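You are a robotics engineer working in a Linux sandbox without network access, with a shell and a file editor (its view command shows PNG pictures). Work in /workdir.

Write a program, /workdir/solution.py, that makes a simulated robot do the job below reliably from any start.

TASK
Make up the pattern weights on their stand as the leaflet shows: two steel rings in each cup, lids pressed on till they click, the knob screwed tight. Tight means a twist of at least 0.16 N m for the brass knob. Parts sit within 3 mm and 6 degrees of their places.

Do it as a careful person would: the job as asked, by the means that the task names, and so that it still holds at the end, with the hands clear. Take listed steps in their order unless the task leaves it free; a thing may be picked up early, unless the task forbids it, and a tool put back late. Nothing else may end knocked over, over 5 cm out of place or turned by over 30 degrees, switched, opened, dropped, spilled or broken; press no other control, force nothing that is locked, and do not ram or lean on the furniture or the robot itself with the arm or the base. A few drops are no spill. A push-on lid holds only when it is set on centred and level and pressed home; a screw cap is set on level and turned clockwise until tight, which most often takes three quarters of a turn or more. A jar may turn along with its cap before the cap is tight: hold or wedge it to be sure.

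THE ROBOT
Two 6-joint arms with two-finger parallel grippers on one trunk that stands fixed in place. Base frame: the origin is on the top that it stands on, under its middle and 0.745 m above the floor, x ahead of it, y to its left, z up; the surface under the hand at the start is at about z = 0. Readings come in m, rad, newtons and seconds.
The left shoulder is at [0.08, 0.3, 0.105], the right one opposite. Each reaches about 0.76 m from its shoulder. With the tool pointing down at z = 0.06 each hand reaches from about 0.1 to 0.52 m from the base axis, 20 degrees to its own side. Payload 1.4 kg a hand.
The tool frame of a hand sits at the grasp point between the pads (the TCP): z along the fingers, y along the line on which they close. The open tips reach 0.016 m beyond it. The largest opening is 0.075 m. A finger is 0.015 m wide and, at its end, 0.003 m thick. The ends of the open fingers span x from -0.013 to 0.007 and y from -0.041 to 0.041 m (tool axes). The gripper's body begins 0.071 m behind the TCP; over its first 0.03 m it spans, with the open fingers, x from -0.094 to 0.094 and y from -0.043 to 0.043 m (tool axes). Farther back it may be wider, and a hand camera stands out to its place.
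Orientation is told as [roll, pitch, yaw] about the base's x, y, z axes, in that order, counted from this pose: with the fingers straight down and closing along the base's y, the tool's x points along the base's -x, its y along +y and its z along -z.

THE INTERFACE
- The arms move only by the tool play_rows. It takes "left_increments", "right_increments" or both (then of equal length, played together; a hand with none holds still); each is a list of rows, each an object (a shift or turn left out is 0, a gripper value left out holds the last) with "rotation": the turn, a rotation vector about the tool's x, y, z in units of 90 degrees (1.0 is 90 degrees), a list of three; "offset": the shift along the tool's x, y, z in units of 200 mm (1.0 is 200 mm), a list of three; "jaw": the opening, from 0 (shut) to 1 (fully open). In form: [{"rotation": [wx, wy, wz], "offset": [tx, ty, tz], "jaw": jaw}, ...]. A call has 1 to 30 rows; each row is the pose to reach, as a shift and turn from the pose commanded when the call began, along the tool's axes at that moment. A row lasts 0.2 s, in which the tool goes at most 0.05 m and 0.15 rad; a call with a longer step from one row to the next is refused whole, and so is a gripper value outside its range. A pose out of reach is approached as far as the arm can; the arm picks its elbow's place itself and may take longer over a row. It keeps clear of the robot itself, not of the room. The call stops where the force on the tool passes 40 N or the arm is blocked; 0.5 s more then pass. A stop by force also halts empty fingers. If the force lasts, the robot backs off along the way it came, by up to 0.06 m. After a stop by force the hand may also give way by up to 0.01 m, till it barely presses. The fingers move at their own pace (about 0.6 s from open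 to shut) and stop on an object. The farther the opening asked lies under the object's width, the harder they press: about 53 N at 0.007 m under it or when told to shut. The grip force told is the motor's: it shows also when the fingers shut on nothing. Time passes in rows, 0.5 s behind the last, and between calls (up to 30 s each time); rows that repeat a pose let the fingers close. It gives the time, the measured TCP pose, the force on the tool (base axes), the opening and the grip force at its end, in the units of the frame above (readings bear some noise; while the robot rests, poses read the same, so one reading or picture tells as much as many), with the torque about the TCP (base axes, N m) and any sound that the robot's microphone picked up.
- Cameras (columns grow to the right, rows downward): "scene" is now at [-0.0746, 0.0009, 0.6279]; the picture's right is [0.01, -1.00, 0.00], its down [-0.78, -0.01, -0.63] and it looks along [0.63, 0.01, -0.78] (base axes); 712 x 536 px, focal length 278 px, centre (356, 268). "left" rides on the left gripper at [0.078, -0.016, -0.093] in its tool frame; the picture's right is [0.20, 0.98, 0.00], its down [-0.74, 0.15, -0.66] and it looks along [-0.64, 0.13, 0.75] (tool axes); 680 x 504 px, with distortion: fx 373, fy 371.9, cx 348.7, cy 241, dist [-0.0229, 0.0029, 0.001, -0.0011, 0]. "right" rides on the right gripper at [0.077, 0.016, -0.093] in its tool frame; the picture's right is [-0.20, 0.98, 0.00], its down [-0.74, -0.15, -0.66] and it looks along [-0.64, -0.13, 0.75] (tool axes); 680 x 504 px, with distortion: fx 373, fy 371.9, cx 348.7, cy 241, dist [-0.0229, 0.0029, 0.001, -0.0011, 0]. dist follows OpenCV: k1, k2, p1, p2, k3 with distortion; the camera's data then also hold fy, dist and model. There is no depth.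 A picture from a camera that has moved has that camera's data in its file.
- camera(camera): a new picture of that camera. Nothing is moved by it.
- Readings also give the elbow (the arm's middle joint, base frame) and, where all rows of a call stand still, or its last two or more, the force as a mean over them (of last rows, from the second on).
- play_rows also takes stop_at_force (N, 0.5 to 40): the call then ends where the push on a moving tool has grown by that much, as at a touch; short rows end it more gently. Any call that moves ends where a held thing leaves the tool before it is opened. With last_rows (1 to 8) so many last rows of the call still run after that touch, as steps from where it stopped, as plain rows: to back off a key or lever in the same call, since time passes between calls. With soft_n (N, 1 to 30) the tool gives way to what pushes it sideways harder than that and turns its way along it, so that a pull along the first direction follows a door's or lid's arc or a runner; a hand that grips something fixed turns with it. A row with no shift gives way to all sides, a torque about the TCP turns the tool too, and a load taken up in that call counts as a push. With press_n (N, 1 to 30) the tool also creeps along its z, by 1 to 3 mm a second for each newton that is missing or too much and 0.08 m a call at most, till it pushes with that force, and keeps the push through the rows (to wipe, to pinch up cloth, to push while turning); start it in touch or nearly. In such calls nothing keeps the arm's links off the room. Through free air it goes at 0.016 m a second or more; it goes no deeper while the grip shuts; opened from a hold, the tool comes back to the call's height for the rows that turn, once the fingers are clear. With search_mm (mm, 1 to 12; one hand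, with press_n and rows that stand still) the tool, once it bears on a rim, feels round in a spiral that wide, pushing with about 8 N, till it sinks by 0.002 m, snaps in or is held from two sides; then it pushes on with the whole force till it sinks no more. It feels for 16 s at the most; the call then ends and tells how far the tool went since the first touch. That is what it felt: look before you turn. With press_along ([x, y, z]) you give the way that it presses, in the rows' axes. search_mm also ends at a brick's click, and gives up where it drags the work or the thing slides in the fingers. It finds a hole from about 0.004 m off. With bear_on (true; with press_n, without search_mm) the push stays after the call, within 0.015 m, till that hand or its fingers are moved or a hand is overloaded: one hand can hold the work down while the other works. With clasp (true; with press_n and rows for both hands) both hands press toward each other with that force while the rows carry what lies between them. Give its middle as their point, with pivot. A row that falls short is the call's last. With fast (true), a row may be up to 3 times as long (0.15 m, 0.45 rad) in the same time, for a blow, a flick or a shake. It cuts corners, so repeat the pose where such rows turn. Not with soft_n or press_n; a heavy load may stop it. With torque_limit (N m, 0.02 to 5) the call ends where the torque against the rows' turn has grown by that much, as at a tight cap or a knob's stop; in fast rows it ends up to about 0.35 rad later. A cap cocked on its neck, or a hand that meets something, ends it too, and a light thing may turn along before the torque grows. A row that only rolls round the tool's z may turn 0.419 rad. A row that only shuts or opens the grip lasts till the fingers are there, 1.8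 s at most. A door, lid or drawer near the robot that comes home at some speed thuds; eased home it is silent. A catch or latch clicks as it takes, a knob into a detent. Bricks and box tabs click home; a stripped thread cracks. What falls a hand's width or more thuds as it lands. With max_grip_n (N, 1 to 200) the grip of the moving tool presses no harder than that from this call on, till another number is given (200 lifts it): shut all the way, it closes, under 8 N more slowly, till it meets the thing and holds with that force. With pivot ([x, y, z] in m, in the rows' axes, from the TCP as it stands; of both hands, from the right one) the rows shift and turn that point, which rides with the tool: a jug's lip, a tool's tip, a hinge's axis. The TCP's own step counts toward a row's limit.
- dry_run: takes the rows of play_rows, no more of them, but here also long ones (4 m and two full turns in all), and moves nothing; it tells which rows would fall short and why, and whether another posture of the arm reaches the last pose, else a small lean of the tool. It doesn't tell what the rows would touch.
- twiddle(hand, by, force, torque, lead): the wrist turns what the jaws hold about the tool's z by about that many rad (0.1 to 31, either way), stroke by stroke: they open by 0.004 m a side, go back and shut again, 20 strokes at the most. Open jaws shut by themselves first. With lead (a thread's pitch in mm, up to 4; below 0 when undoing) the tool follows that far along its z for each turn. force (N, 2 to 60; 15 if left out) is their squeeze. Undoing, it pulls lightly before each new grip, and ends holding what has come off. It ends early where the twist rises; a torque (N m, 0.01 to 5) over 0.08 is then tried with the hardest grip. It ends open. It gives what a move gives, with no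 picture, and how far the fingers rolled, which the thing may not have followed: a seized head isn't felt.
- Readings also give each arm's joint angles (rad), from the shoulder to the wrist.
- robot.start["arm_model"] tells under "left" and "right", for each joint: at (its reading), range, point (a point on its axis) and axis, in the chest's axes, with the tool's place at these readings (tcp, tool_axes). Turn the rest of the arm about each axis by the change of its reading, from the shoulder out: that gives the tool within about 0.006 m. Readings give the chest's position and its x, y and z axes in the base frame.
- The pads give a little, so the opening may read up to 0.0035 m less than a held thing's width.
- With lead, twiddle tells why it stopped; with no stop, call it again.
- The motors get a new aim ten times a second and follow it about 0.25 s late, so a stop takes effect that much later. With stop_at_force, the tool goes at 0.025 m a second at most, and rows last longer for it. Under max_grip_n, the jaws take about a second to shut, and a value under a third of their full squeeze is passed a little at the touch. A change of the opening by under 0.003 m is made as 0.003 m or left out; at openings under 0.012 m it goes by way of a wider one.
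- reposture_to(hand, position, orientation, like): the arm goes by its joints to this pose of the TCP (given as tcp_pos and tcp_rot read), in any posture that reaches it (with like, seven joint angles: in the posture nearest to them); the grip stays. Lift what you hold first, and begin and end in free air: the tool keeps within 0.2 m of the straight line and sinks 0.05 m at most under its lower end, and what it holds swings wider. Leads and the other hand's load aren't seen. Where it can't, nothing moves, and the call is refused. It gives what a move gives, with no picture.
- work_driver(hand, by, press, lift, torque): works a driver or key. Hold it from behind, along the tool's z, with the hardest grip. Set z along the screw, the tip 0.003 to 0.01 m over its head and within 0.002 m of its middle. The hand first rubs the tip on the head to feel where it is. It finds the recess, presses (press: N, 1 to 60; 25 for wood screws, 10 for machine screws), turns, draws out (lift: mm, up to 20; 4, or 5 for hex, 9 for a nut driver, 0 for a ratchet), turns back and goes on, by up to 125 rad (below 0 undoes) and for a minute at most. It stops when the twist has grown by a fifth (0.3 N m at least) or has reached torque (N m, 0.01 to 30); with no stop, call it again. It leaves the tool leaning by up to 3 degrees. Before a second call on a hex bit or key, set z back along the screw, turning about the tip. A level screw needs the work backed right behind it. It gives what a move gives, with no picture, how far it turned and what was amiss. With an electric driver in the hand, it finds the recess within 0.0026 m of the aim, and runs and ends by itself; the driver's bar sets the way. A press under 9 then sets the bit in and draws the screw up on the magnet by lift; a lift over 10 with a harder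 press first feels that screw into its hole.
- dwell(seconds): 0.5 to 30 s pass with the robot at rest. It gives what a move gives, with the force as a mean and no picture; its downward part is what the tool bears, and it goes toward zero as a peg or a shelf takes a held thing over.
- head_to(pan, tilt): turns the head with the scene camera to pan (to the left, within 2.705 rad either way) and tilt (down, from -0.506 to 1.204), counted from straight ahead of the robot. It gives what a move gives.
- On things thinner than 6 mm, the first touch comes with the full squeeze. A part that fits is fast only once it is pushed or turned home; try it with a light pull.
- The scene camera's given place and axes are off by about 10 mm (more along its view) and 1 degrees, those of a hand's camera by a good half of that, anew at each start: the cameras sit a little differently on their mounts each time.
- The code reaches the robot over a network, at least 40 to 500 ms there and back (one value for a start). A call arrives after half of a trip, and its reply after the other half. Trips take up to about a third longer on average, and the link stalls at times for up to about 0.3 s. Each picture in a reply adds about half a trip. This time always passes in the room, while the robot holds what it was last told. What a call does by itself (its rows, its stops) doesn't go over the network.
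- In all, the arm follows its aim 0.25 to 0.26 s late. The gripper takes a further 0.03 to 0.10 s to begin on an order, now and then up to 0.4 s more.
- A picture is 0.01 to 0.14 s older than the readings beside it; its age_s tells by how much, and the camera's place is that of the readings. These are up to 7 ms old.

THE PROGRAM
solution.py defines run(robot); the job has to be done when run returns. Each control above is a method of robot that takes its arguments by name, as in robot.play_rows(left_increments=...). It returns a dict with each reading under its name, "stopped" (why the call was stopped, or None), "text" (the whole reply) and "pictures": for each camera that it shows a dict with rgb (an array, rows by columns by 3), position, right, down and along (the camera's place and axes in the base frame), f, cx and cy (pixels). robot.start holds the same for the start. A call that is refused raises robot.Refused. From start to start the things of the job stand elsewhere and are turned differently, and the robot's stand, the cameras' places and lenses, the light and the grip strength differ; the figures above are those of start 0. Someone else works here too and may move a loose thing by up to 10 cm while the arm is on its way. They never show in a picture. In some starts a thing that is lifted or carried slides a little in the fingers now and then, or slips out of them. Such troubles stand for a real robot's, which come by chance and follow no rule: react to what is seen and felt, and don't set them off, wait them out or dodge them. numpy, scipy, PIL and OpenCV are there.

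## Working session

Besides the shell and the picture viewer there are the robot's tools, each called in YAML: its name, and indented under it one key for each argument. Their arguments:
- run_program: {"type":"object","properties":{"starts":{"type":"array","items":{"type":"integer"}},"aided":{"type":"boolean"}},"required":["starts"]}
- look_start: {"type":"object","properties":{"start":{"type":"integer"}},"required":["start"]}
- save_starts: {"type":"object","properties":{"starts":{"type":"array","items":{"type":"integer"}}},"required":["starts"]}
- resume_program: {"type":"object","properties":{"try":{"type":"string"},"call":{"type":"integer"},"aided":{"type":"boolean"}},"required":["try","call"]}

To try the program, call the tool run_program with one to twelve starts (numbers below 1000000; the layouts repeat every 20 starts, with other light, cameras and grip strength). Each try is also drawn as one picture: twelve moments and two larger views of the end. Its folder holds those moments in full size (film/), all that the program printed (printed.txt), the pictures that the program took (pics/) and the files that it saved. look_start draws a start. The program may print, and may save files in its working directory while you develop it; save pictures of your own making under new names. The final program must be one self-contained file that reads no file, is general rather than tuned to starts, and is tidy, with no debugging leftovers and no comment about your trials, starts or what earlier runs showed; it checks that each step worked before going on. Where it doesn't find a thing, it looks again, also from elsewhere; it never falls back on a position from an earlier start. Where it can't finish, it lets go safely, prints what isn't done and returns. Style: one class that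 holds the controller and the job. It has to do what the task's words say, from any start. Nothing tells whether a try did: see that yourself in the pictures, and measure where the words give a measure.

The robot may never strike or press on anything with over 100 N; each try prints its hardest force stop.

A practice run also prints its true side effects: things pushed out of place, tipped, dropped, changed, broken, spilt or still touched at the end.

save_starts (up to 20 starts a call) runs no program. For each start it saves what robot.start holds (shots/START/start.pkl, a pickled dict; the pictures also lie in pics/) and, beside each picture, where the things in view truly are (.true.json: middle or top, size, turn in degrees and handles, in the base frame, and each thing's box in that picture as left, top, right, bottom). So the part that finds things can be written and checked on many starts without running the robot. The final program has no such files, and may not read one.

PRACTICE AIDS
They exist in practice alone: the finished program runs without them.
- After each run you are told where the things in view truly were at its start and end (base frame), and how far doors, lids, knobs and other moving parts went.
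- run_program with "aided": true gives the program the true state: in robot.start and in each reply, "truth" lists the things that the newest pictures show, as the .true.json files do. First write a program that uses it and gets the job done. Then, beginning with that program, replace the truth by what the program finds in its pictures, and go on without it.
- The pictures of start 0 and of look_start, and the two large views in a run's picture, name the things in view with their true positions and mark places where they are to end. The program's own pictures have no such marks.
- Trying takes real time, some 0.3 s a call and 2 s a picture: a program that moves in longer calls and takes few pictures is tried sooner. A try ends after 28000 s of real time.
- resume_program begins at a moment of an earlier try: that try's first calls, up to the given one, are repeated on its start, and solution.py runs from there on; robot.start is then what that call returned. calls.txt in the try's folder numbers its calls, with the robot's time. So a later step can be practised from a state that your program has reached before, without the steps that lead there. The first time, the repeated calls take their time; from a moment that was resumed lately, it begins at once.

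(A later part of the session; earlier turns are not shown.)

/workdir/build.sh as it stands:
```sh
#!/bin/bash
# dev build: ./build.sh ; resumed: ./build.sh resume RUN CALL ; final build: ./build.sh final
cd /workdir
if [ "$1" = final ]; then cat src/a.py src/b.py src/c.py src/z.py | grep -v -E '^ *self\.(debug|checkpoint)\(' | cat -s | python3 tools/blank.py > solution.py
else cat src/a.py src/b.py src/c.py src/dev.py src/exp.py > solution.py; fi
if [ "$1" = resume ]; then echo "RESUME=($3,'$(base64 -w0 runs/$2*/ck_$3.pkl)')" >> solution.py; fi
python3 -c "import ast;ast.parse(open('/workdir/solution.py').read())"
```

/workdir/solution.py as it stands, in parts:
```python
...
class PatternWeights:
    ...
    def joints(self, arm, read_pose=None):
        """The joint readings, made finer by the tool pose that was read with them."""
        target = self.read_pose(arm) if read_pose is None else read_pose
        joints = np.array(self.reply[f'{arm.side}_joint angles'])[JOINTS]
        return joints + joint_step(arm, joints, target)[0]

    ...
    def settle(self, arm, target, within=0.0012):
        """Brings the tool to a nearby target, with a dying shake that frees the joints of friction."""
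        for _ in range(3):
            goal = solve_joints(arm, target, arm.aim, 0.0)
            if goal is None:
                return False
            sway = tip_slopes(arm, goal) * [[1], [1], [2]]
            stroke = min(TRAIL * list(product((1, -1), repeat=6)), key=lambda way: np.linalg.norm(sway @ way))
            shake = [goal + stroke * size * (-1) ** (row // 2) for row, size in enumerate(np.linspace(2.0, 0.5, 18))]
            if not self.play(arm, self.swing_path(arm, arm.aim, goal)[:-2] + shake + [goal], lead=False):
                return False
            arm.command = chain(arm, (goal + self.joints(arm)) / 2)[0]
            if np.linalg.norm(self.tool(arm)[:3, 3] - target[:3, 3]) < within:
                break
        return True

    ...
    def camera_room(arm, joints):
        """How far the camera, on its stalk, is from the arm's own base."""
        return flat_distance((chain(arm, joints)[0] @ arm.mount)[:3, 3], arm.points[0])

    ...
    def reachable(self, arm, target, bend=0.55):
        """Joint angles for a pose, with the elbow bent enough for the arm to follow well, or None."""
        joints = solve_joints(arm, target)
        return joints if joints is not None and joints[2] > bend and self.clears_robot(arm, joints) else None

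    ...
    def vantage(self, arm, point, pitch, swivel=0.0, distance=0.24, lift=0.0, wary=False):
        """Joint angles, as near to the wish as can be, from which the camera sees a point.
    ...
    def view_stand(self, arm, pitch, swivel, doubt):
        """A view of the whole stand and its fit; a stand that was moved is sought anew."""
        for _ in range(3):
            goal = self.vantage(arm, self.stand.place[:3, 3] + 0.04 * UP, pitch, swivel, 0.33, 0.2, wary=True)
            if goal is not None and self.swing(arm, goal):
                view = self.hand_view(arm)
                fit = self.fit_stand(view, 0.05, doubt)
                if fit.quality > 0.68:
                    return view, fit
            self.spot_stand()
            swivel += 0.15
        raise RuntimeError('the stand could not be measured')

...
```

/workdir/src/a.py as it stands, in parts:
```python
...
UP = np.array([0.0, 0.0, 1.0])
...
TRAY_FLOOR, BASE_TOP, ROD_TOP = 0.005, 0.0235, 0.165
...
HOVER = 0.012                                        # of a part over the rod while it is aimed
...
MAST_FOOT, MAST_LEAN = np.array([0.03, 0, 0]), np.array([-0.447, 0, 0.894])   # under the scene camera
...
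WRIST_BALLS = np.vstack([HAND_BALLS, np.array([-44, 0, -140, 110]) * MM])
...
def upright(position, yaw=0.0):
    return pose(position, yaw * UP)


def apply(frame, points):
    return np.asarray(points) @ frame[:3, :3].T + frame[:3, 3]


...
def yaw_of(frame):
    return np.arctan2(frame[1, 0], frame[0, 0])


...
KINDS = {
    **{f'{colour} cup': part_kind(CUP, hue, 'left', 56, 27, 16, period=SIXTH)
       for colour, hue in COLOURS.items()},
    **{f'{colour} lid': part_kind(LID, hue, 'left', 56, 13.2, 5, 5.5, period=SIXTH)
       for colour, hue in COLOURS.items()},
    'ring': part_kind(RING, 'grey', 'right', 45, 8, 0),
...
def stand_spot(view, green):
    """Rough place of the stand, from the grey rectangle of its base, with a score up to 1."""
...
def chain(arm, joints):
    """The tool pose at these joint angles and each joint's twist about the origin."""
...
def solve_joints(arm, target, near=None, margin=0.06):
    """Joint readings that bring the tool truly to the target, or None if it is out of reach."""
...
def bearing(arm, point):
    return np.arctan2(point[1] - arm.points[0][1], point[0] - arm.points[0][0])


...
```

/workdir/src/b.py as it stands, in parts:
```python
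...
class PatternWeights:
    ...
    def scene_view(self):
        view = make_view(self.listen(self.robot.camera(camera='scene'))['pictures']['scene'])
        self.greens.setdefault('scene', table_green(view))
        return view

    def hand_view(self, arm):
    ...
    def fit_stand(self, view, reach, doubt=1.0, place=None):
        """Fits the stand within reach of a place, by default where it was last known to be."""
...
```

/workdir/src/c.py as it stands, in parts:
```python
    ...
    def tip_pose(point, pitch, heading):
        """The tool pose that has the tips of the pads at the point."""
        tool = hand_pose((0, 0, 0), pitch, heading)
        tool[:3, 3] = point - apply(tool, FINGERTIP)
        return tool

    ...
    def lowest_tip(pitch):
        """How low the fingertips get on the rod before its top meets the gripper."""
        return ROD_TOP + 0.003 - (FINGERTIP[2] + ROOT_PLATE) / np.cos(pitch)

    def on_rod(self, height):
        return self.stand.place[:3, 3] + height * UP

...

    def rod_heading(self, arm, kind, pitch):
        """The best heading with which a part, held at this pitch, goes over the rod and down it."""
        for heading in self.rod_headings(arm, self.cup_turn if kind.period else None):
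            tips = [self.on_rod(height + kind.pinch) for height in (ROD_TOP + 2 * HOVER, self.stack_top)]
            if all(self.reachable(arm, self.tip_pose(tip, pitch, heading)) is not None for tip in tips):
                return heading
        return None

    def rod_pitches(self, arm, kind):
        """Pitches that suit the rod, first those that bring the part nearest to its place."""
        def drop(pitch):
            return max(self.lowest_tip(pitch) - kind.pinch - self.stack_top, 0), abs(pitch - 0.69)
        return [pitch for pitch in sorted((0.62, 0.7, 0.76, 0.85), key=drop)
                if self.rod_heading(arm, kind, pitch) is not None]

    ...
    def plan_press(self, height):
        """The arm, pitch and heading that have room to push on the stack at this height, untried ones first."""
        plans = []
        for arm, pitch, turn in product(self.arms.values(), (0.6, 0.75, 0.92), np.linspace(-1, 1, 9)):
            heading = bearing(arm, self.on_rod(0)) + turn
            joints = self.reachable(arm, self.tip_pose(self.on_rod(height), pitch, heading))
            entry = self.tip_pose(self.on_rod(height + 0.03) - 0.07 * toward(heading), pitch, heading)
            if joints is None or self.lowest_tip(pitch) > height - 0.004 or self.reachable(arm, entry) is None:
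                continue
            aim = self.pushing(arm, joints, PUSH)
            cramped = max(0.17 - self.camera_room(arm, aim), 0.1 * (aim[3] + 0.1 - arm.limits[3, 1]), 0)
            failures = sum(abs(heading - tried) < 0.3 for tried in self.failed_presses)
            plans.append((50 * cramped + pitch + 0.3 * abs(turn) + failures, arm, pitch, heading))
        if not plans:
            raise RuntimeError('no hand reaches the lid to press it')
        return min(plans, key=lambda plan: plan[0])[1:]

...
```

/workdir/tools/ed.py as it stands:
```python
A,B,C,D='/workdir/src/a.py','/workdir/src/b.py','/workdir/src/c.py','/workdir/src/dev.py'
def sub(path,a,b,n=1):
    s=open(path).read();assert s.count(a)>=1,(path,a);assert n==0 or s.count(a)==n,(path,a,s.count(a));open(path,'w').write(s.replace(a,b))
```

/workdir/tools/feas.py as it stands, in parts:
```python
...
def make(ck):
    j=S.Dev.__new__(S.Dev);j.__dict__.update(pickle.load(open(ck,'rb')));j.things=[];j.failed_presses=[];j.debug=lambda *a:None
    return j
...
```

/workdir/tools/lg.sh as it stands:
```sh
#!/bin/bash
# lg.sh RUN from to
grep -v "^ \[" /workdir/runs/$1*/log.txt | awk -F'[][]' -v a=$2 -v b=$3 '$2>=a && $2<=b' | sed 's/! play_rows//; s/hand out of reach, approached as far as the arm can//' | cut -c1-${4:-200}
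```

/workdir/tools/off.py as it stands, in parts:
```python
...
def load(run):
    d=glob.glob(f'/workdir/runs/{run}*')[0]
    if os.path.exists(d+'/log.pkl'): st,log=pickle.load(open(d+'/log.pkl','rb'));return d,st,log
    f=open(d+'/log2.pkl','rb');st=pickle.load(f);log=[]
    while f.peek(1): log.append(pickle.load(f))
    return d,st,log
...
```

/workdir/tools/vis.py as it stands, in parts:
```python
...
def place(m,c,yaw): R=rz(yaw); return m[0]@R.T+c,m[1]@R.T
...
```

View /workdir/my/t.png

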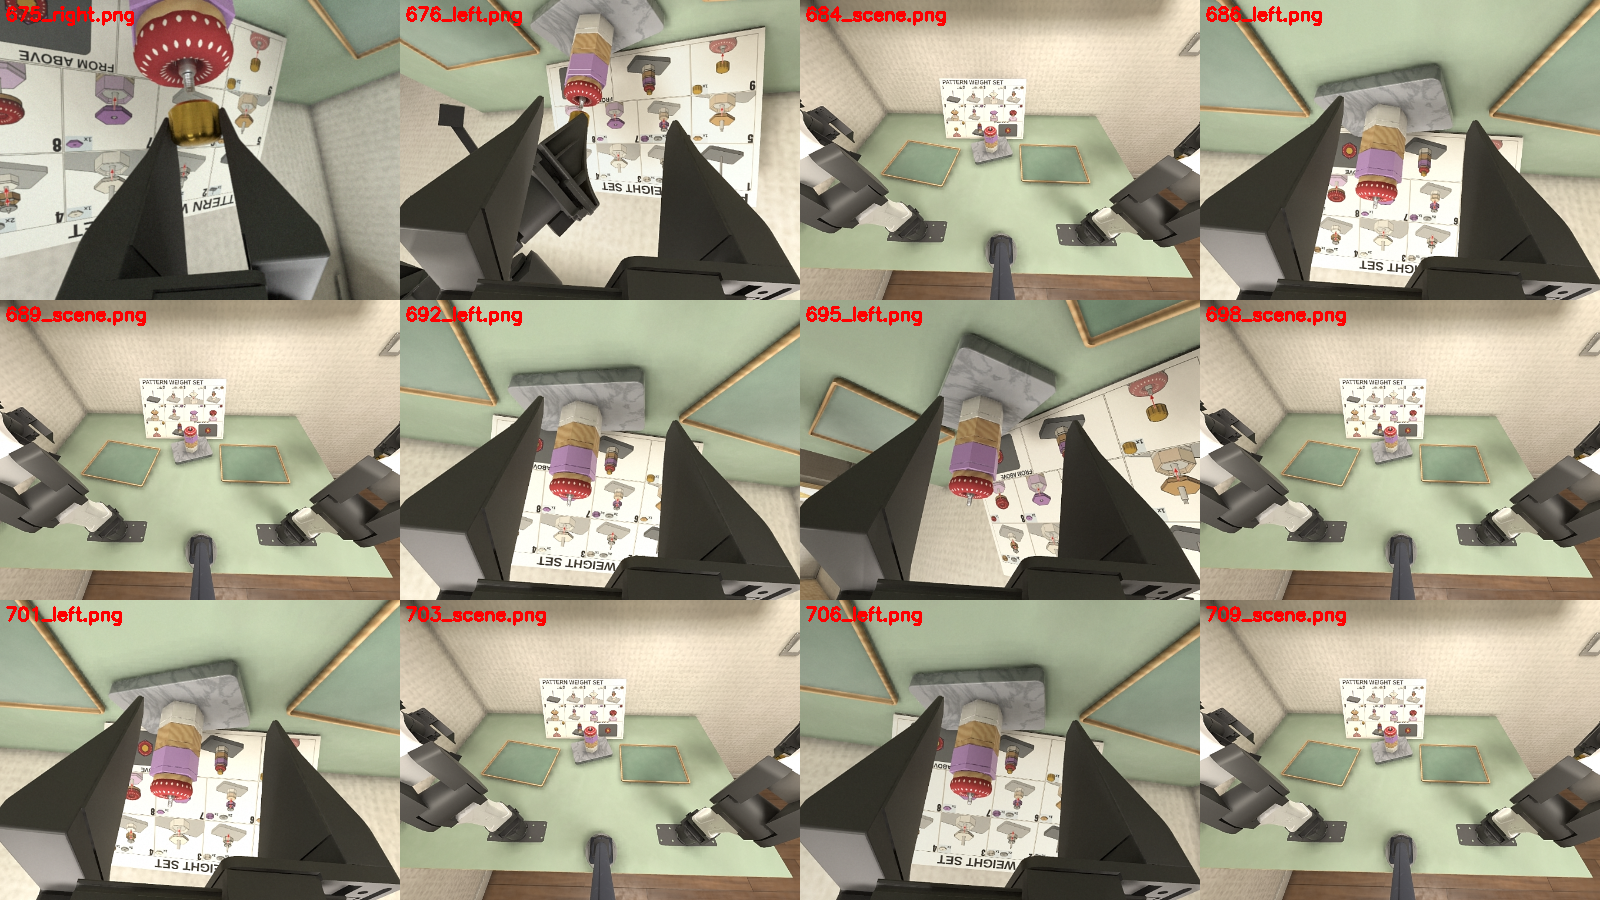

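```bash
cd /workdir && cat tools/off.py | head -30; cat > /tmp/r.py <<'E'
import sys;sys.path.insert(0,'/workdir/tools')
from feas import *
import glob
np.set_printoptions(precision=1,suppress=True)
ck=sorted(glob.glob('/workdir/runs/056_start0/ck_*.pkl'),key=lambda f:int(f.split('_')[-1][:-4]))[-1];print(ck)
j=make(ck);good=j.stand.place.copy();print(good[:2,3]*1e3,np.degrees(yaw_of(good)),j.stack_top)
f=open('/workdir/runs/056_start0/log2.pkl','rb');pickle.load(f)
class R: pass
while True:
    try: n,k,kw,r,last,st=pickle.load(f)
    except EOFError: break
    if n<620: continue
    j.robot=R();j.robot.camera=lambda **k:r;j.reply=last;j.listen=lambda r:r
    if kw['camera']=='scene':
        v=j.scene_view();s,p=stand_spot(v,j.greens['scene']);j.stand.place=p;print(n,'scene %.2f'%s,p[:2,3]*1e3,np.degrees(yaw_of(p)))
    else:
        a=j.arms[kw['camera']];a.trailing=st[a.side][0];v=j.hand_view(a)
        for pl in (j.stand.place,good):
            q=j.fit_stand(v,.05,1,pl);print(n,'   fit %.2f/%d'%(q.quality,q.count),q.place[:3,3]*1e3,np.degrees(yaw_of(q.place)))
E
python3 /tmp/r.py
```

```text
import sys,pickle,glob,os,time; sys.path.insert(0,'/workdir')
import importlib,solution
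from solution import *
def load(run):
    d=glob.glob(f'/workdir/runs/{run}*')[0]
    if os.path.exists(d+'/log.pkl'): st,log=pickle.load(open(d+'/log.pkl','rb'));return d,st,log
    f=open(d+'/log2.pkl','rb');st=pickle.load(f);log=[]
    while f.peek(1): log.append(pickle.load(f))
    return d,st,log
class Fake:
    def __init__(s,st): s.start=st;s.Refused=Exception;s.n=0;s.truths=list(st.get('truth',[]));s.truth=s.truths;s.quiet=False
    def say(s,*a):
        if not s.quiet: print(f'[{s.n}]',*a)
    def camera(s,camera): return s.entry[3]
    def at(s,j,e):
        s.entry=e;s.n=e[0];j.reply=e[4];s.truth=e[3].get('truth',[]);s.truths+=s.truth
        if len(e)>5:
            for k,(t,h) in e[5].items(): j.arms[k].trailing=t;j.arms[k].held=h
        return e[2]['camera']
def restore(run,ck,ckrun=None):
    d,st,log=load(run);f=Fake(st);j=Dev.__new__(Dev)
    j.__dict__.update(pickle.load(open(glob.glob(f'/workdir/runs/{ckrun or run}*')[0]+f'/ck_{ck}.pkl','rb')));j.robot=f;j.reply=st
    return j,f,{e[0]:e for e in log}
/workdir/runs/056_start0/ck_565.pkl
[443.3  55.1] 107.83579290262472 0.15259999999999999
622 scene 0.70 [422.  48.] 105.42423430407148
624    fit 0.68/201 [443.3  54.3   1.1] 107.75763241327185
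624    fit 0.68/209 [443.1  54.3   1.2] 107.77689623339242
627 scene 0.71 [422.  52.] 105.42423430407148
630    fit 0.70/217 [440.6  55.1   2. ] 107.38652756138693
630    fit 0.68/219 [440.8  55.2   2. ] 107.50102086838797
633    fit 0.73/181 [442.7  54.7   0.8] 107.77207084969517
633    fit 0.76/189 [442.7  54.5   0.8] 107.72004102408708
636 scene 0.71 [422.  48.] 105.42423430407148
639    fit 0.67/208 [443.   54.    1.5] 107.51343698837832
639    fit 0.69/217 [443.   54.    1.4] 107.51542601758577
641 scene 0.71 [422.  52.] 105.42423430407148
644    fit 0.63/217 [442.1  55.1   1.3] 107.73341039920719
644    fit 0.64/218 [442.1  55.1   1.3] 107.75428830961316
647 scene 0.71 [422.  52.] 105.42423430407148
650    fit 0.65/200 [442.5  54.6   1.1] 107.45974602524593
650    fit 0.65/201 [442.6  54.6   1. ] 107.4647988088323
653 scene 0.71 [422.  52.] 105.42423430407148
654 scene 0.71 [422.  52.] 105.42423430407148
```

```bash
cd /workdir && sed -i "s|^        for pl in (j.stand.place,good):|        overlay(v,[j.fit_stand(v,.05,1)],f'/workdir/my/s{n}.jpg')\n        for pl in (pose([0,.08,0])@good,good@upright((0,0,0),.5),pose([.07,0,0])@good,good@upright((0,0,0),1.5)):|" /tmp/r.py && python3 /tmp/r.py | grep -v scene; python3 -c "
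import cv2,numpy as np
cv2.imwrite('/workdir/my/t.png',np.hstack([cv2.imread(f'/workdir/my/s{n}.jpg')[350:,250:1150] for n in (644,633)]))"
```

```text
/workdir/runs/056_start0/ck_565.pkl
[443.3  55.1] 107.83579290262472 0.15259999999999999
624    fit 0.32/220 [429.9  83.8   3.6] 106.91798265258963
624    fit 0.37/157 [458.6  47.5   0.2] 141.0048275033883
624    fit 0.58/178 [467.6  61.7  -0.3] 107.64741420533007
624    fit 0.47/195 [457.7  91.4   4.9] -162.36520302768412
630    fit 0.40/215 [426.7  86.2   5.1] 107.4334326739424
630    fit 0.22/215 [431.5  62.2   0.6] 132.75595851991955
630    fit 0.62/189 [466.8  63.3   1.4] 107.48578293271898
630    fit 0.52/192 [457.5  92.1   4.2] -162.6933098716785
633    fit 0.34/214 [434.6  79.9   0.2] 107.35260470788009
633    fit 0.29/174 [470.   69.9  -1. ] 133.07827859875619
633    fit 0.34/208 [461.9  66.3   3.5] 110.24468862790978
633    fit 0.47/240 [461.7  90.6  -1.8] -161.0084478517988
639    fit 0.35/232 [426.7  86.6   5.5] 107.59672411099851
639    fit 0.32/161 [455.8  52.4  -0.4] 137.24119759681815
639    fit 0.59/191 [466.5  61.2   0.5] 107.41937910555193
639    fit 0.46/195 [460.7  91.6   2.7] -162.47707502027717
644    fit 0.39/216 [427.   86.    4.9] 107.01073968929421
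644    fit 0.23/219 [429.4  59.5  -0.8] 133.06605423957757
644    fit 0.58/184 [467.3  63.2   0.7] 107.33095833581059
644    fit 0.48/193 [456.9  91.5   5.1] -162.523708736624
650    fit 0.38/194 [427.   99.3   1.8] 107.55352611519784
650    fit 0.23/213 [437.9  54.5  -1.4] 134.21216552933478
650    fit 0.57/163 [469.4  63.4   1.2] 107.36310872210795
650    fit 0.48/159 [461.3  92.    1.8] -162.16485479523485
```

View /workdir/my/t.png

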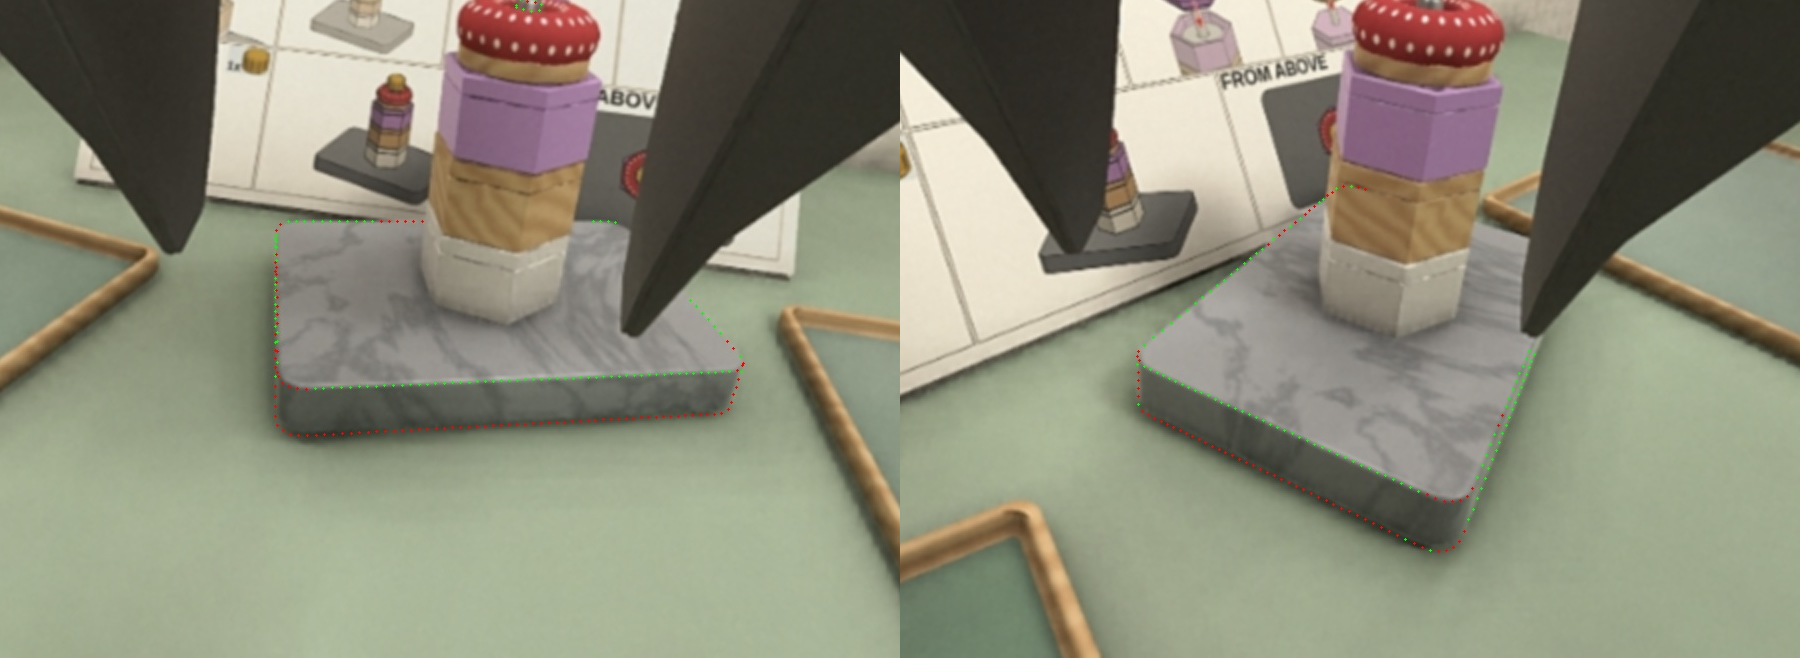

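```bash
cd /workdir && cat > /tmp/b.py <<'E'
import sys;sys.path.insert(0,'/workdir/tools')
from feas import *
j=make('/workdir/runs/054_start106/ck_53.pkl')
for x,y in ((.341,.146),(.395,.078),(.387,.086),(.392,-.048),(.41,.07),(.44,.056),(.44,.08),(.47,.08),(.47,-.05),(.4,.146)):
    j.stand.place=upright([x,y,0],-1.57);o=[]
    for name,top in (('white cup',BASE_TOP),('ring',.05),('purple lid',.12),('ring',.12),('pincushion',.127),('knob',.152)):
        j.stack_top=top;k=KINDS[name];a=j.arms[k.side];s=name[-4:]+':'
        for p in j.rod_pitches(a,k):
            h=j.rod_heading(a,k,p);s+=' %.2f/%.1f'%(p,solve_joints(a,j.tip_pose(j.on_rod(ROD_TOP+2*HOVER+k.pinch),p,h))[2])
        o.append(s)
    print(x,y,' | '.join(o))
E
python3 /tmp/b.py; tools/lg.sh 056_start12 515 580 210 | grep -v "settle\|hover\|lag\|placed"
```

```text
0.341 0.146  cup: 0.85/1.9 0.76/1.8 0.70/1.7 0.62/1.6 | ring: 0.85/1.1 0.76/0.9 0.70/0.7 |  lid: 0.70/1.8 0.62/1.7 0.76/1.8 0.85/1.9 | ring: 0.70/0.7 0.76/0.9 0.85/1.1 | hion: 0.70/0.6 0.76/0.8 0.85/1.1 | knob: 0.70/0.6 0.76/0.9 0.85/1.1
0.395 0.078  cup: 0.85/1.7 0.76/1.5 0.70/1.4 0.62/1.3 | ring: 0.85/1.3 0.76/1.1 0.70/0.9 0.62/0.6 |  lid: 0.70/1.5 0.62/1.4 0.76/1.6 0.85/1.7 | ring: 0.70/0.9 0.62/0.6 0.76/1.1 0.85/1.3 | hion: 0.70/0.8 0.76/1.0 0.85/1.2 | knob: 0.70/0.9 0.62/0.6 0.76/1.1 0.85/1.3
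0.387 0.086  cup: 0.85/1.7 0.76/1.6 0.70/1.5 0.62/1.4 | ring: 0.85/1.3 0.76/1.1 0.70/0.9 0.62/0.6 |  lid: 0.70/1.5 0.62/1.4 0.76/1.6 0.85/1.7 | ring: 0.70/0.9 0.62/0.6 0.76/1.1 0.85/1.3 | hion: 0.70/0.8 0.76/1.0 0.85/1.2 | knob: 0.70/0.9 0.76/1.1 0.85/1.3
0.392 -0.048  cup: 0.85/1.4 0.76/1.2 0.70/1.1 0.62/0.9 | ring: 0.85/1.7 0.76/1.6 0.70/1.5 0.62/1.3 |  lid: 0.70/1.2 0.62/1.0 0.76/1.3 0.85/1.5 | ring: 0.70/1.5 0.62/1.3 0.76/1.6 0.85/1.7 | hion: 0.70/1.4 0.62/1.3 0.76/1.5 0.85/1.7 | knob: 0.70/1.4 0.62/1.3 0.76/1.5 0.85/1.7
0.41 0.07  cup: 0.85/1.6 0.76/1.5 0.70/1.4 0.62/1.2 | ring: 0.85/1.3 0.76/1.1 0.70/0.9 0.62/0.6 |  lid: 0.70/1.4 0.62/1.3 0.76/1.5 0.85/1.6 | ring: 0.70/0.9 0.62/0.6 0.76/1.1 0.85/1.3 | hion: 0.70/0.8 0.76/1.0 0.85/1.2 | knob: 0.70/0.8 0.76/1.0 0.85/1.2
0.44 0.056  cup: 0.85/1.4 0.76/1.3 0.70/1.2 0.62/1.0 | ring: 0.85/1.2 0.76/1.0 0.70/0.8 |  lid: 0.70/1.3 0.62/1.1 0.76/1.4 0.85/1.5 | ring: 0.70/0.8 0.76/1.0 0.85/1.2 | hion: 0.70/0.7 0.76/0.9 0.85/1.1 | knob: 0.70/0.7 0.76/0.9 0.85/1.2
0.44 0.08  cup: 0.85/1.5 0.76/1.3 0.70/1.2 0.62/1.1 | ring: 0.85/1.1 0.76/0.8 |  lid: 0.70/1.3 0.62/1.2 0.76/1.4 0.85/1.5 | ring: 0.76/0.8 0.85/1.1 | hion: 0.76/0.7 0.85/1.0 | knob: 0.76/0.8 0.85/1.0
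0.47 0.08  cup: 0.85/1.4 0.76/1.2 0.70/1.1 0.62/0.9 | ring: 0.85/0.9 |  lid: 0.70/1.2 0.62/1.0 0.76/1.3 0.85/1.4 | ring: 0.85/0.9 | hion: 0.85/0.8 | knob: 0.85/0.8
0.47 -0.05  cup: 0.85/1.0 0.76/0.7 | ring: 0.85/1.4 0.76/1.3 0.70/1.1 0.62/0.9 |  lid: 0.70/0.6 0.76/0.8 0.85/1.1 | ring: 0.70/1.1 0.62/0.9 0.76/1.3 0.85/1.4 | hion: 0.70/1.1 0.62/0.8 0.76/1.2 0.85/1.4 | knob: 0.70/1.1 0.62/0.9 0.76/1.2 0.85/1.4
0.4 0.146  cup: 0.85/1.8 0.76/1.6 0.70/1.6 0.62/1.5 | ring: 0.85/0.9 |  lid: 0.70/1.6 0.62/1.5 0.76/1.7 0.85/1.8 | ring: 0.85/0.9 | hion: 0.85/0.8 | knob: 0.85/0.8
[523]   view left q 0.80/176 0.71/76 d [-4.   1.5  7.9] stand [ 0.7 -0.5  2.3] tilt 0.8
[523]   view right q 0.80/41 0.81/166 d [-2.5 -2.9  8.5] stand [3.2 2.7 2.1] tilt 1.1
[523]   aim [-0.8  0.2  7. ] bias [-0.   0.1  3. ] in_hand [ 9.5 -0.6 19.6] true [('stand', 324, 151, 83, -59.0, 0)] [('lid', 323, 151, 179, -178.0, 1)]
[533]   inspect q 0.96/110 [1.5 0.4 4.1] yaw -0.6 tilt 0.7 [('stand', 324, 151, 83, -59.0, 0)] [('cup', 325, 151, 106, -179.0, 0), ('ring', 324, 152, 109, -12.0, 0), ('lid', 324, 151, 122, -179.0, 0)]
[534]    square left 0.7 -89.21310409396955
[543]   inspect q 0.99/109 [1.6 0.5 4.5] yaw -0.6 tilt 0.8 [('stand', 324, 151, 83, -59.0, 0)] [('cup', 325, 151, 106, -179.0, 0), ('ring', 324, 152, 109, -12.0, 0), ('lid', 325, 151, 122, -179.0, 0)]
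[544]    square left 0.7 -88.63137451594459
[555]   inspect q 0.95/109 [1.7 0.6 4.7] yaw 0.1 tilt 0.8 [('stand', 324, 151, 83, -59.0, 0)] [('cup', 325, 151, 106, -179.0, 0), ('ring', 324, 152, 109, -12.0, 0), ('lid', 325, 151, 122, -179.0, 0)]
[556]    square left 0.7 -88.74585141672966
[566]   inspect q 0.94/109 [1.7 0.6 4.2] yaw -0.1 tilt 0.8 [('stand', 324, 151, 83, -59.0, 0)] [('cup', 325, 151, 106, -179.0, 0), ('ring', 324, 152, 109, -12.0, 0), ('lid', 325, 151, 122, -179.0, 0)]
[566]   press right 0.6 1.0448752209025494
[572]    {} None ['heard: snap']
[574]   touch [-0.1 -0.5 12.6] [0.6, 0.8, 0.8]
[575]   touch [0.1 2.7 7. ] [-0.5, -2.6, -1.4]
[577] checkpoint purple lid 1470.1
[577]    fetch pincushion right [ 372.4 -267.3    5. ] 0.7 6
```

```bash
cd /workdir && tools/lg.sh 056_start12 566 577 210; sed -n '566,578p' runs/056_start12/calls.txt; tools/lg.sh 052_start53 356 370 210;  sed -n '358,370p' runs/052_start53/calls.txt; grep -c "heard: snap" runs/05[126]*/log.txt | awk -F: '{s+=$2}END{print s}'; grep -h "touch" runs/05[126]*/log.txt | python3 -c "
import sys,re,numpy as np
v=np.array([[float(x) for x in re.findall(r'touch \[([^\]]*)\]',l)[0].split()] for l in sys.stdin if 'touch [' in l]);a=v[0::2];b=v[1::2]
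print(len(a),np.percentile(a[:,2],[0,5,50,95,100]),np.percentile(b[:,2],[0,5,50,95,100]))"
```

```text
[566]   inspect q 0.94/109 [1.7 0.6 4.2] yaw -0.1 tilt 0.8 [('stand', 324, 151, 83, -59.0, 0)] [('cup', 325, 151, 106, -179.0, 0), ('ring', 324, 152, 109, -12.0, 0), ('lid', 325, 151, 122, -179.0, 0)]
[566]   press right 0.6 1.0448752209025494
[572]    {} None ['heard: snap']
[574]   settle 3 [-0.1 -0.5  0.6]
[574]   touch [-0.1 -0.5 12.6] [0.6, 0.8, 0.8]
[575]   touch [0.1 2.7 7. ] [-0.5, -2.6, -1.4]
[577] checkpoint purple lid 1470.1
[577]    fetch pincushion right [ 372.4 -267.3    5. ] 0.7 6
566 1435.2 s camera
567 1439.8 s play_rows
568 1446.4 s play_rows
569 1447.6 s play_rows
570 1449.1 s play_rows
571 1450.9 s play_rows
572 1455.5 s play_rows
573 1460.2 s play_rows
574 1464.8 s play_rows
575 1467.0 s play_rows
576 1468.3 s play_rows
577 1470.1 s play_rows
578 1474.4 s play_rows
[357]   inspect q 0.83/98 [-0.2 -1.5  1.2] yaw -1.0 tilt 0.2 [('stand', 341, 146, 83, -94.0, 0)] [('cup', 341, 146, 72, -155.0, 0), ('ring', 341, 146, 75, -80.0, 0), ('lid', 341, 146, 88, -95.0, 0)]
[357]   press right 0.6 1.00676952146375
[364]    {} None ['heard: snap']
[366]   settle 3 [ 0.9 -1.   0.7]
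[366]   touch [ 0.8 -1.  12.7] [1.1, 1.1, 0.2]
[367]   touch [1.3 1.1 4.8] [-0.4, -0.4, 0.2]
[369] checkpoint wooden lid 993.5
[369]    fetch purple cup left [305.8 424.4   5. ] 0.7 -3
358 961.3 s play_rows
359 962.8 s play_rows
360 969.4 s play_rows
361 970.7 s play_rows
362 972.2 s play_rows
363 974.0 s play_rows
364 978.7 s play_rows
365 983.4 s play_rows
366 988.1 s play_rows
367 990.4 s play_rows
368 991.6 s play_rows
369 993.5 s play_rows
370 1000.2 s play_rows
96
96 [ 8.6   10.275 12.15  13.6   14.8  ] [ 1.7    2.875  5.15  11.85  15.6  ]
```

```bash
cd /workdir && python3 - <<'E'
import sys; sys.path.insert(0,'tools')
from ed import *
sub(B,"""        for _ in range(3):
            goal = self.vantage(arm, self.stand.place[:3, 3] + 0.04 * UP""","""        for needed in (0.68, 0.62, 0.55):
            goal = self.vantage(arm, self.stand.place[:3, 3] + 0.04 * UP""")
sub(B,"""                if fit.quality > 0.68:
                    return view, fit""","""                if fit.quality > needed:
                    return view, fit""")
sub(C,"""    def rod_heading(self, arm, kind, pitch):""","""    def rod_heading(self, arm, kind, pitch, bend=0.55):""")
sub(C,"""self.tip_pose(tip, pitch, heading)) is not None for tip in tips""","""self.tip_pose(tip, pitch, heading), bend) is not None for tip in tips""")
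sub(C,'''        """Pitches that suit the rod, first those that bring the part nearest to its place."""
        def drop(pitch):
            return max(self.lowest_tip(pitch) - kind.pinch - self.stack_top, 0), abs(pitch - 0.69)
        return [pitch for pitch in sorted((0.62, 0.7, 0.76, 0.85), key=drop)
''','''        """Pitches that suit the rod, first those that spare some reach and bring the part nearest to its place."""
        def drawbacks(pitch):
            return (self.rod_heading(arm, kind, pitch, 0.8) is None,
                    max(self.lowest_tip(pitch) - kind.pinch - self.stack_top, 0), abs(pitch - 0.69))
        return [pitch for pitch in sorted((0.62, 0.7, 0.76, 0.85), key=drawbacks)
''')
E
./build.sh; python3 /tmp/b.py | cut -c1-250 | sed -n '1,3p;6p'; cat > /tmp/pp.py <<'E'
import sys;sys.path.insert(0,'/workdir/tools')
from feas import *
j=make('/workdir/runs/054_start106/ck_53.pkl')
for x,y in ((.341,.146),(.324,.151),(.338,.108),(.395,.078),(.324,.078),(.392,-.048),(.356,-.03),(.288,-.018),(.248,-.024),(.45,.05)):
    j.stand.place=upright([x,y,0],-1.57);j.failed_presses=[];o=[]
    for h in (.058,.093,.127):
        a,p,hd=j.plan_press(h);q=j.reachable(a,j.tip_pose(j.on_rod(h+.012),p,hd),.3)
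        o.append('%s %.2f %+.2f bend %.2f'%(a.side[0],p,hd-bearing(a,j.on_rod(0)),q[2]))
    print(x,y,' | '.join(o))
E
python3 /tmp/pp.py
```

```text
0.341 0.146  cup: 0.85/1.9 0.76/1.8 0.70/1.7 0.62/1.6 | ring: 0.85/1.1 0.76/0.9 0.70/0.7 |  lid: 0.70/1.8 0.62/1.7 0.76/1.8 0.85/1.9 | ring: 0.76/0.9 0.85/1.1 0.70/0.7 | hion: 0.76/0.8 0.85/1.1 0.70/0.6 | knob: 0.76/0.9 0.85/1.1 0.70/0.6
0.395 0.078  cup: 0.85/1.7 0.76/1.5 0.70/1.4 0.62/1.3 | ring: 0.85/1.3 0.76/1.1 0.70/0.9 0.62/0.6 |  lid: 0.70/1.5 0.62/1.4 0.76/1.6 0.85/1.7 | ring: 0.70/0.9 0.76/1.1 0.85/1.3 0.62/0.6 | hion: 0.70/0.8 0.76/1.0 0.85/1.2 | knob: 0.70/0.9 0.76/1.1 0.8
0.387 0.086  cup: 0.85/1.7 0.76/1.6 0.70/1.5 0.62/1.4 | ring: 0.85/1.3 0.76/1.1 0.70/0.9 0.62/0.6 |  lid: 0.70/1.5 0.62/1.4 0.76/1.6 0.85/1.7 | ring: 0.70/0.9 0.76/1.1 0.85/1.3 0.62/0.6 | hion: 0.70/0.8 0.76/1.0 0.85/1.2 | knob: 0.70/0.9 0.76/1.1 0.8
0.44 0.056  cup: 0.85/1.4 0.76/1.3 0.70/1.2 0.62/1.0 | ring: 0.85/1.2 0.76/1.0 0.70/0.8 |  lid: 0.70/1.3 0.62/1.1 0.76/1.4 0.85/1.5 | ring: 0.76/1.0 0.85/1.2 0.70/0.8 | hion: 0.76/0.9 0.85/1.1 0.70/0.7 | knob: 0.76/0.9 0.85/1.2 0.70/0.7
0.341 0.146 r 0.92 +0.00 bend 1.71 | r 0.60 +0.00 bend 0.97 | r 0.60 +0.00 bend 0.75
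0.324 0.151 r 0.92 +0.00 bend 1.73 | r 0.60 +0.00 bend 1.01 | r 0.60 +0.00 bend 0.81
0.338 0.108 r 0.92 +0.00 bend 1.88 | r 0.60 +0.00 bend 1.24 | r 0.60 +0.00 bend 1.07
0.395 0.078 r 0.92 +0.00 bend 1.82 | l 0.60 +0.00 bend 1.82 | l 0.60 +0.00 bend 1.68
0.324 0.078 r 0.92 +0.00 bend 2.02 | r 0.60 +0.00 bend 1.44 | r 0.60 +0.00 bend 1.30
0.392 -0.048 l 0.92 +0.00 bend 2.02 | l 0.60 +0.00 bend 1.44 | l 0.60 +0.00 bend 1.29
0.356 -0.03 l 0.92 -0.25 bend 2.15 | l 0.60 +0.00 bend 1.64 | l 0.60 +0.00 bend 1.50
0.288 -0.018 l 0.92 -0.75 bend 2.12 | l 0.60 +0.00 bend 1.86 | l 0.60 +0.00 bend 1.73
0.248 -0.024 l 0.92 -0.75 bend 2.18 | l 0.60 +0.00 bend 1.93 | l 0.60 +0.00 bend 1.80
0.45 0.05 l 0.92 +0.00 bend 2.10 | l 0.60 +0.00 bend 1.53 | l 0.60 +0.00 bend 1.39
```

```bash
cd /workdir && python3 - <<'E'
import sys; sys.path.insert(0,'tools')
from ed import *
sub(C,'''            failures = sum(abs(heading - tried) < 0.3 for tried in self.failed_presses)
            plans.append((50 * cramped + pitch + 0.3 * abs(turn) + failures, arm, pitch, heading))
''','''            stretched = max(1.2 - joints[2], 0)
            failures = sum(abs(heading - tried) < 0.3 for tried in self.failed_presses)
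            plans.append((50 * cramped + 1.5 * stretched + pitch + 0.3 * abs(turn) + failures, arm, pitch, heading))
''')
E
./build.sh; python3 /tmp/pp.py | head -3; grep -h "out of reach" runs/056*/log.txt | sed 's/hand out of reach, approached as far as the arm can//' | cut -c1-220; tools/lg.sh 056_start2 266 296 230 | grep -v "hover\|lag\|placed"
```

```text
0.341 0.146 r 0.92 +0.00 bend 1.71 | r 0.75 +0.00 bend 1.32 | l 0.60 +0.50 bend 1.91
0.324 0.151 r 0.92 +0.00 bend 1.73 | r 0.75 +0.00 bend 1.35 | r 0.75 +0.00 bend 1.21
0.338 0.108 r 0.92 +0.00 bend 1.88 | r 0.60 +0.00 bend 1.24 | r 0.60 +0.00 bend 1.07
[673]   ! play_rows {} None ["right : row 1 (row 1: the arm can't take that pose from this posture; short by 0.0 m and 0.052 rad)"]
[276]   ! play_rows {} None ["left : row 2 (row 2: the arm would meet the robot's body; short by 0.009 m and 0.035 rad)"]
[277]   ! play_rows {} None ["left : row 1 (row 1: the arm would meet the robot's body; short by 0.012 m and 0.052 rad)"]
[37]   ! play_rows {} None ["right : row 10 (row 10: the arm would meet the robot's body; short by 0.006 m and 0.14 rad)"]
[273]   inspect q 0.96/92 [-0.   0.4  4.1] yaw -1.4 tilt 0.4 [('stand', 257, 88, 83, -61.0, 0)] [('cup', 257, 89, 37, -62.0, 0), ('ring', 257, 89, 40, -46.0, 0), ('lid', 257, 89, 53, 177.0, 0)]
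[274]    square left 1.0 -31.427510197275602
[276]    {} None ["left : row 2 (row 2: the arm would meet the robot's body; short by 0.009 m and 0.035 rad)"]
[277]    {} None ["left : row 1 (row 1: the arm would meet the robot's body; short by 0.012 m and 0.052 rad)"]
[281]   inspect q 0.99/92 [0.4 0.7 4.1] yaw -1.6 tilt 0.5 [('stand', 257, 88, 83, -61.0, 0)] [('cup', 257, 89, 37, -62.0, 0), ('ring', 257, 89, 40, -46.0, 0), ('lid', 257, 89, 53, 177.0, 0)]
[282]    square left 1.0 -29.867307499326195
[286]   settle 1 [ 1.3 -0.9 -1.2]
[292]   inspect q 0.98/92 [ 0.  -0.1  3.7] yaw -0.6 tilt 0.6 [('stand', 257, 88, 83, -61.0, 0)] [('cup', 257, 87, 37, -61.0, 0), ('ring', 257, 88, 40, -45.0, 0), ('lid', 257, 87, 53, 178.0, 0)]
[292]   press right 0.92 0.8493580708668742
```

```bash
cd /workdir && tools/lg.sh 056_start6 33 46 230 | cut -c1-230; python3 - <<'E'
import sys;sys.path.insert(0,'/workdir/tools')
from feas import *
import re
j=make('/workdir/runs/054_start106/ck_53.pkl')
for l in open('/workdir/runs/056_start6/log.txt'):
    if '~play' in l and l.startswith('[37]'):
        a,b,o=[np.array(x.split(),float)/100 for x in re.findall(r'\[([^\]]*)\]',l)[1:4]]
        arm=j.arms['right']
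        for q in (a,b+o,b):
            T=chain(arm,q)[0];c=np.cross(apply(T,WRIST_BALLS[:,:3])-MAST_FOOT,MAST_LEAN)
            print(q,j.camera_room(arm,q),(T@arm.mount)[:3,3]*1e3,(np.linalg.norm(c,axis=1)-WRIST_BALLS[:,3]).min())
E
```

```text
[34]  parts ring:0.92 ring:0.97 ring:0.84 ring:0.95 ring:0.86 pincushion:0.90 ring:0.86
[34] sight right 7 deg [ 0.1  0.2  0.  -3.9 -0.8  6.2] mm [-12.5  -6.1   2.9] jit [-0.1 -0.1  0.  -0.5  0.1 -0.2]
[36]  parts ring:0.97 ring:0.92 ring:0.95 pincushion:0.92 ring:0.89 knob:0.85
[36] sight right 6 deg [ 0.3  0.2  0.  -4.  -1.2  5.2] mm [-12.9  -7.2   3. ] jit [-0.2 -0.1  0.  -0.3  0.6 -1.2]
[37]    {} None ["right : row 10 (row 10: the arm would meet the robot's body; short by 0.006 m and 0.14 rad)"]
[37]   ~play right 24 from [ 11.8 -49.  225.1 133.5 184.1  99.8] to [-107.3  -54.1  235.3  147.4   94.5 -179. ] off [ 78.1   2.   -6.3  -9.5  58.3 182.6]
[40] sight right 1 deg [ 0.2  0.  -0.1 -3.6 -1.   5.3] mm [-11.2  -9.9   1.9] jit [ 0.  -0.  -0.1 -0.7 -0.  -0. ]
[42] sight right 1 deg [ 0.2 -0.1 -0.2 -3.4 -1.   5.4] mm [-10.9  -9.3   1.1] jit [-0.   0.  -0.  -0.3  0.1  0.1]
[46] sight right 1 deg [ 0.4  0.2  0.  -3.9 -1.3  5.5] mm [-12.7 -11.6   2.7] jit [-0.1 -0.1 -0.2 -1.2  1.2 -0.6]
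[ 0.1 -0.5  2.3  1.3  1.8  1. ] 0.13504893589894038 [ 152.3 -201.4  174.6] 0.23616295772556614
[-0.3 -0.5  2.3  1.4  1.5  0. ] 0.03012948422268626 [  84.9 -283.   199.4] 0.2914461733362478
[-1.1 -0.5  2.4  1.5  0.9 -1.8] 0.13006447383462974 [  66.9 -429.9  127.2] 0.3359557664802251
```

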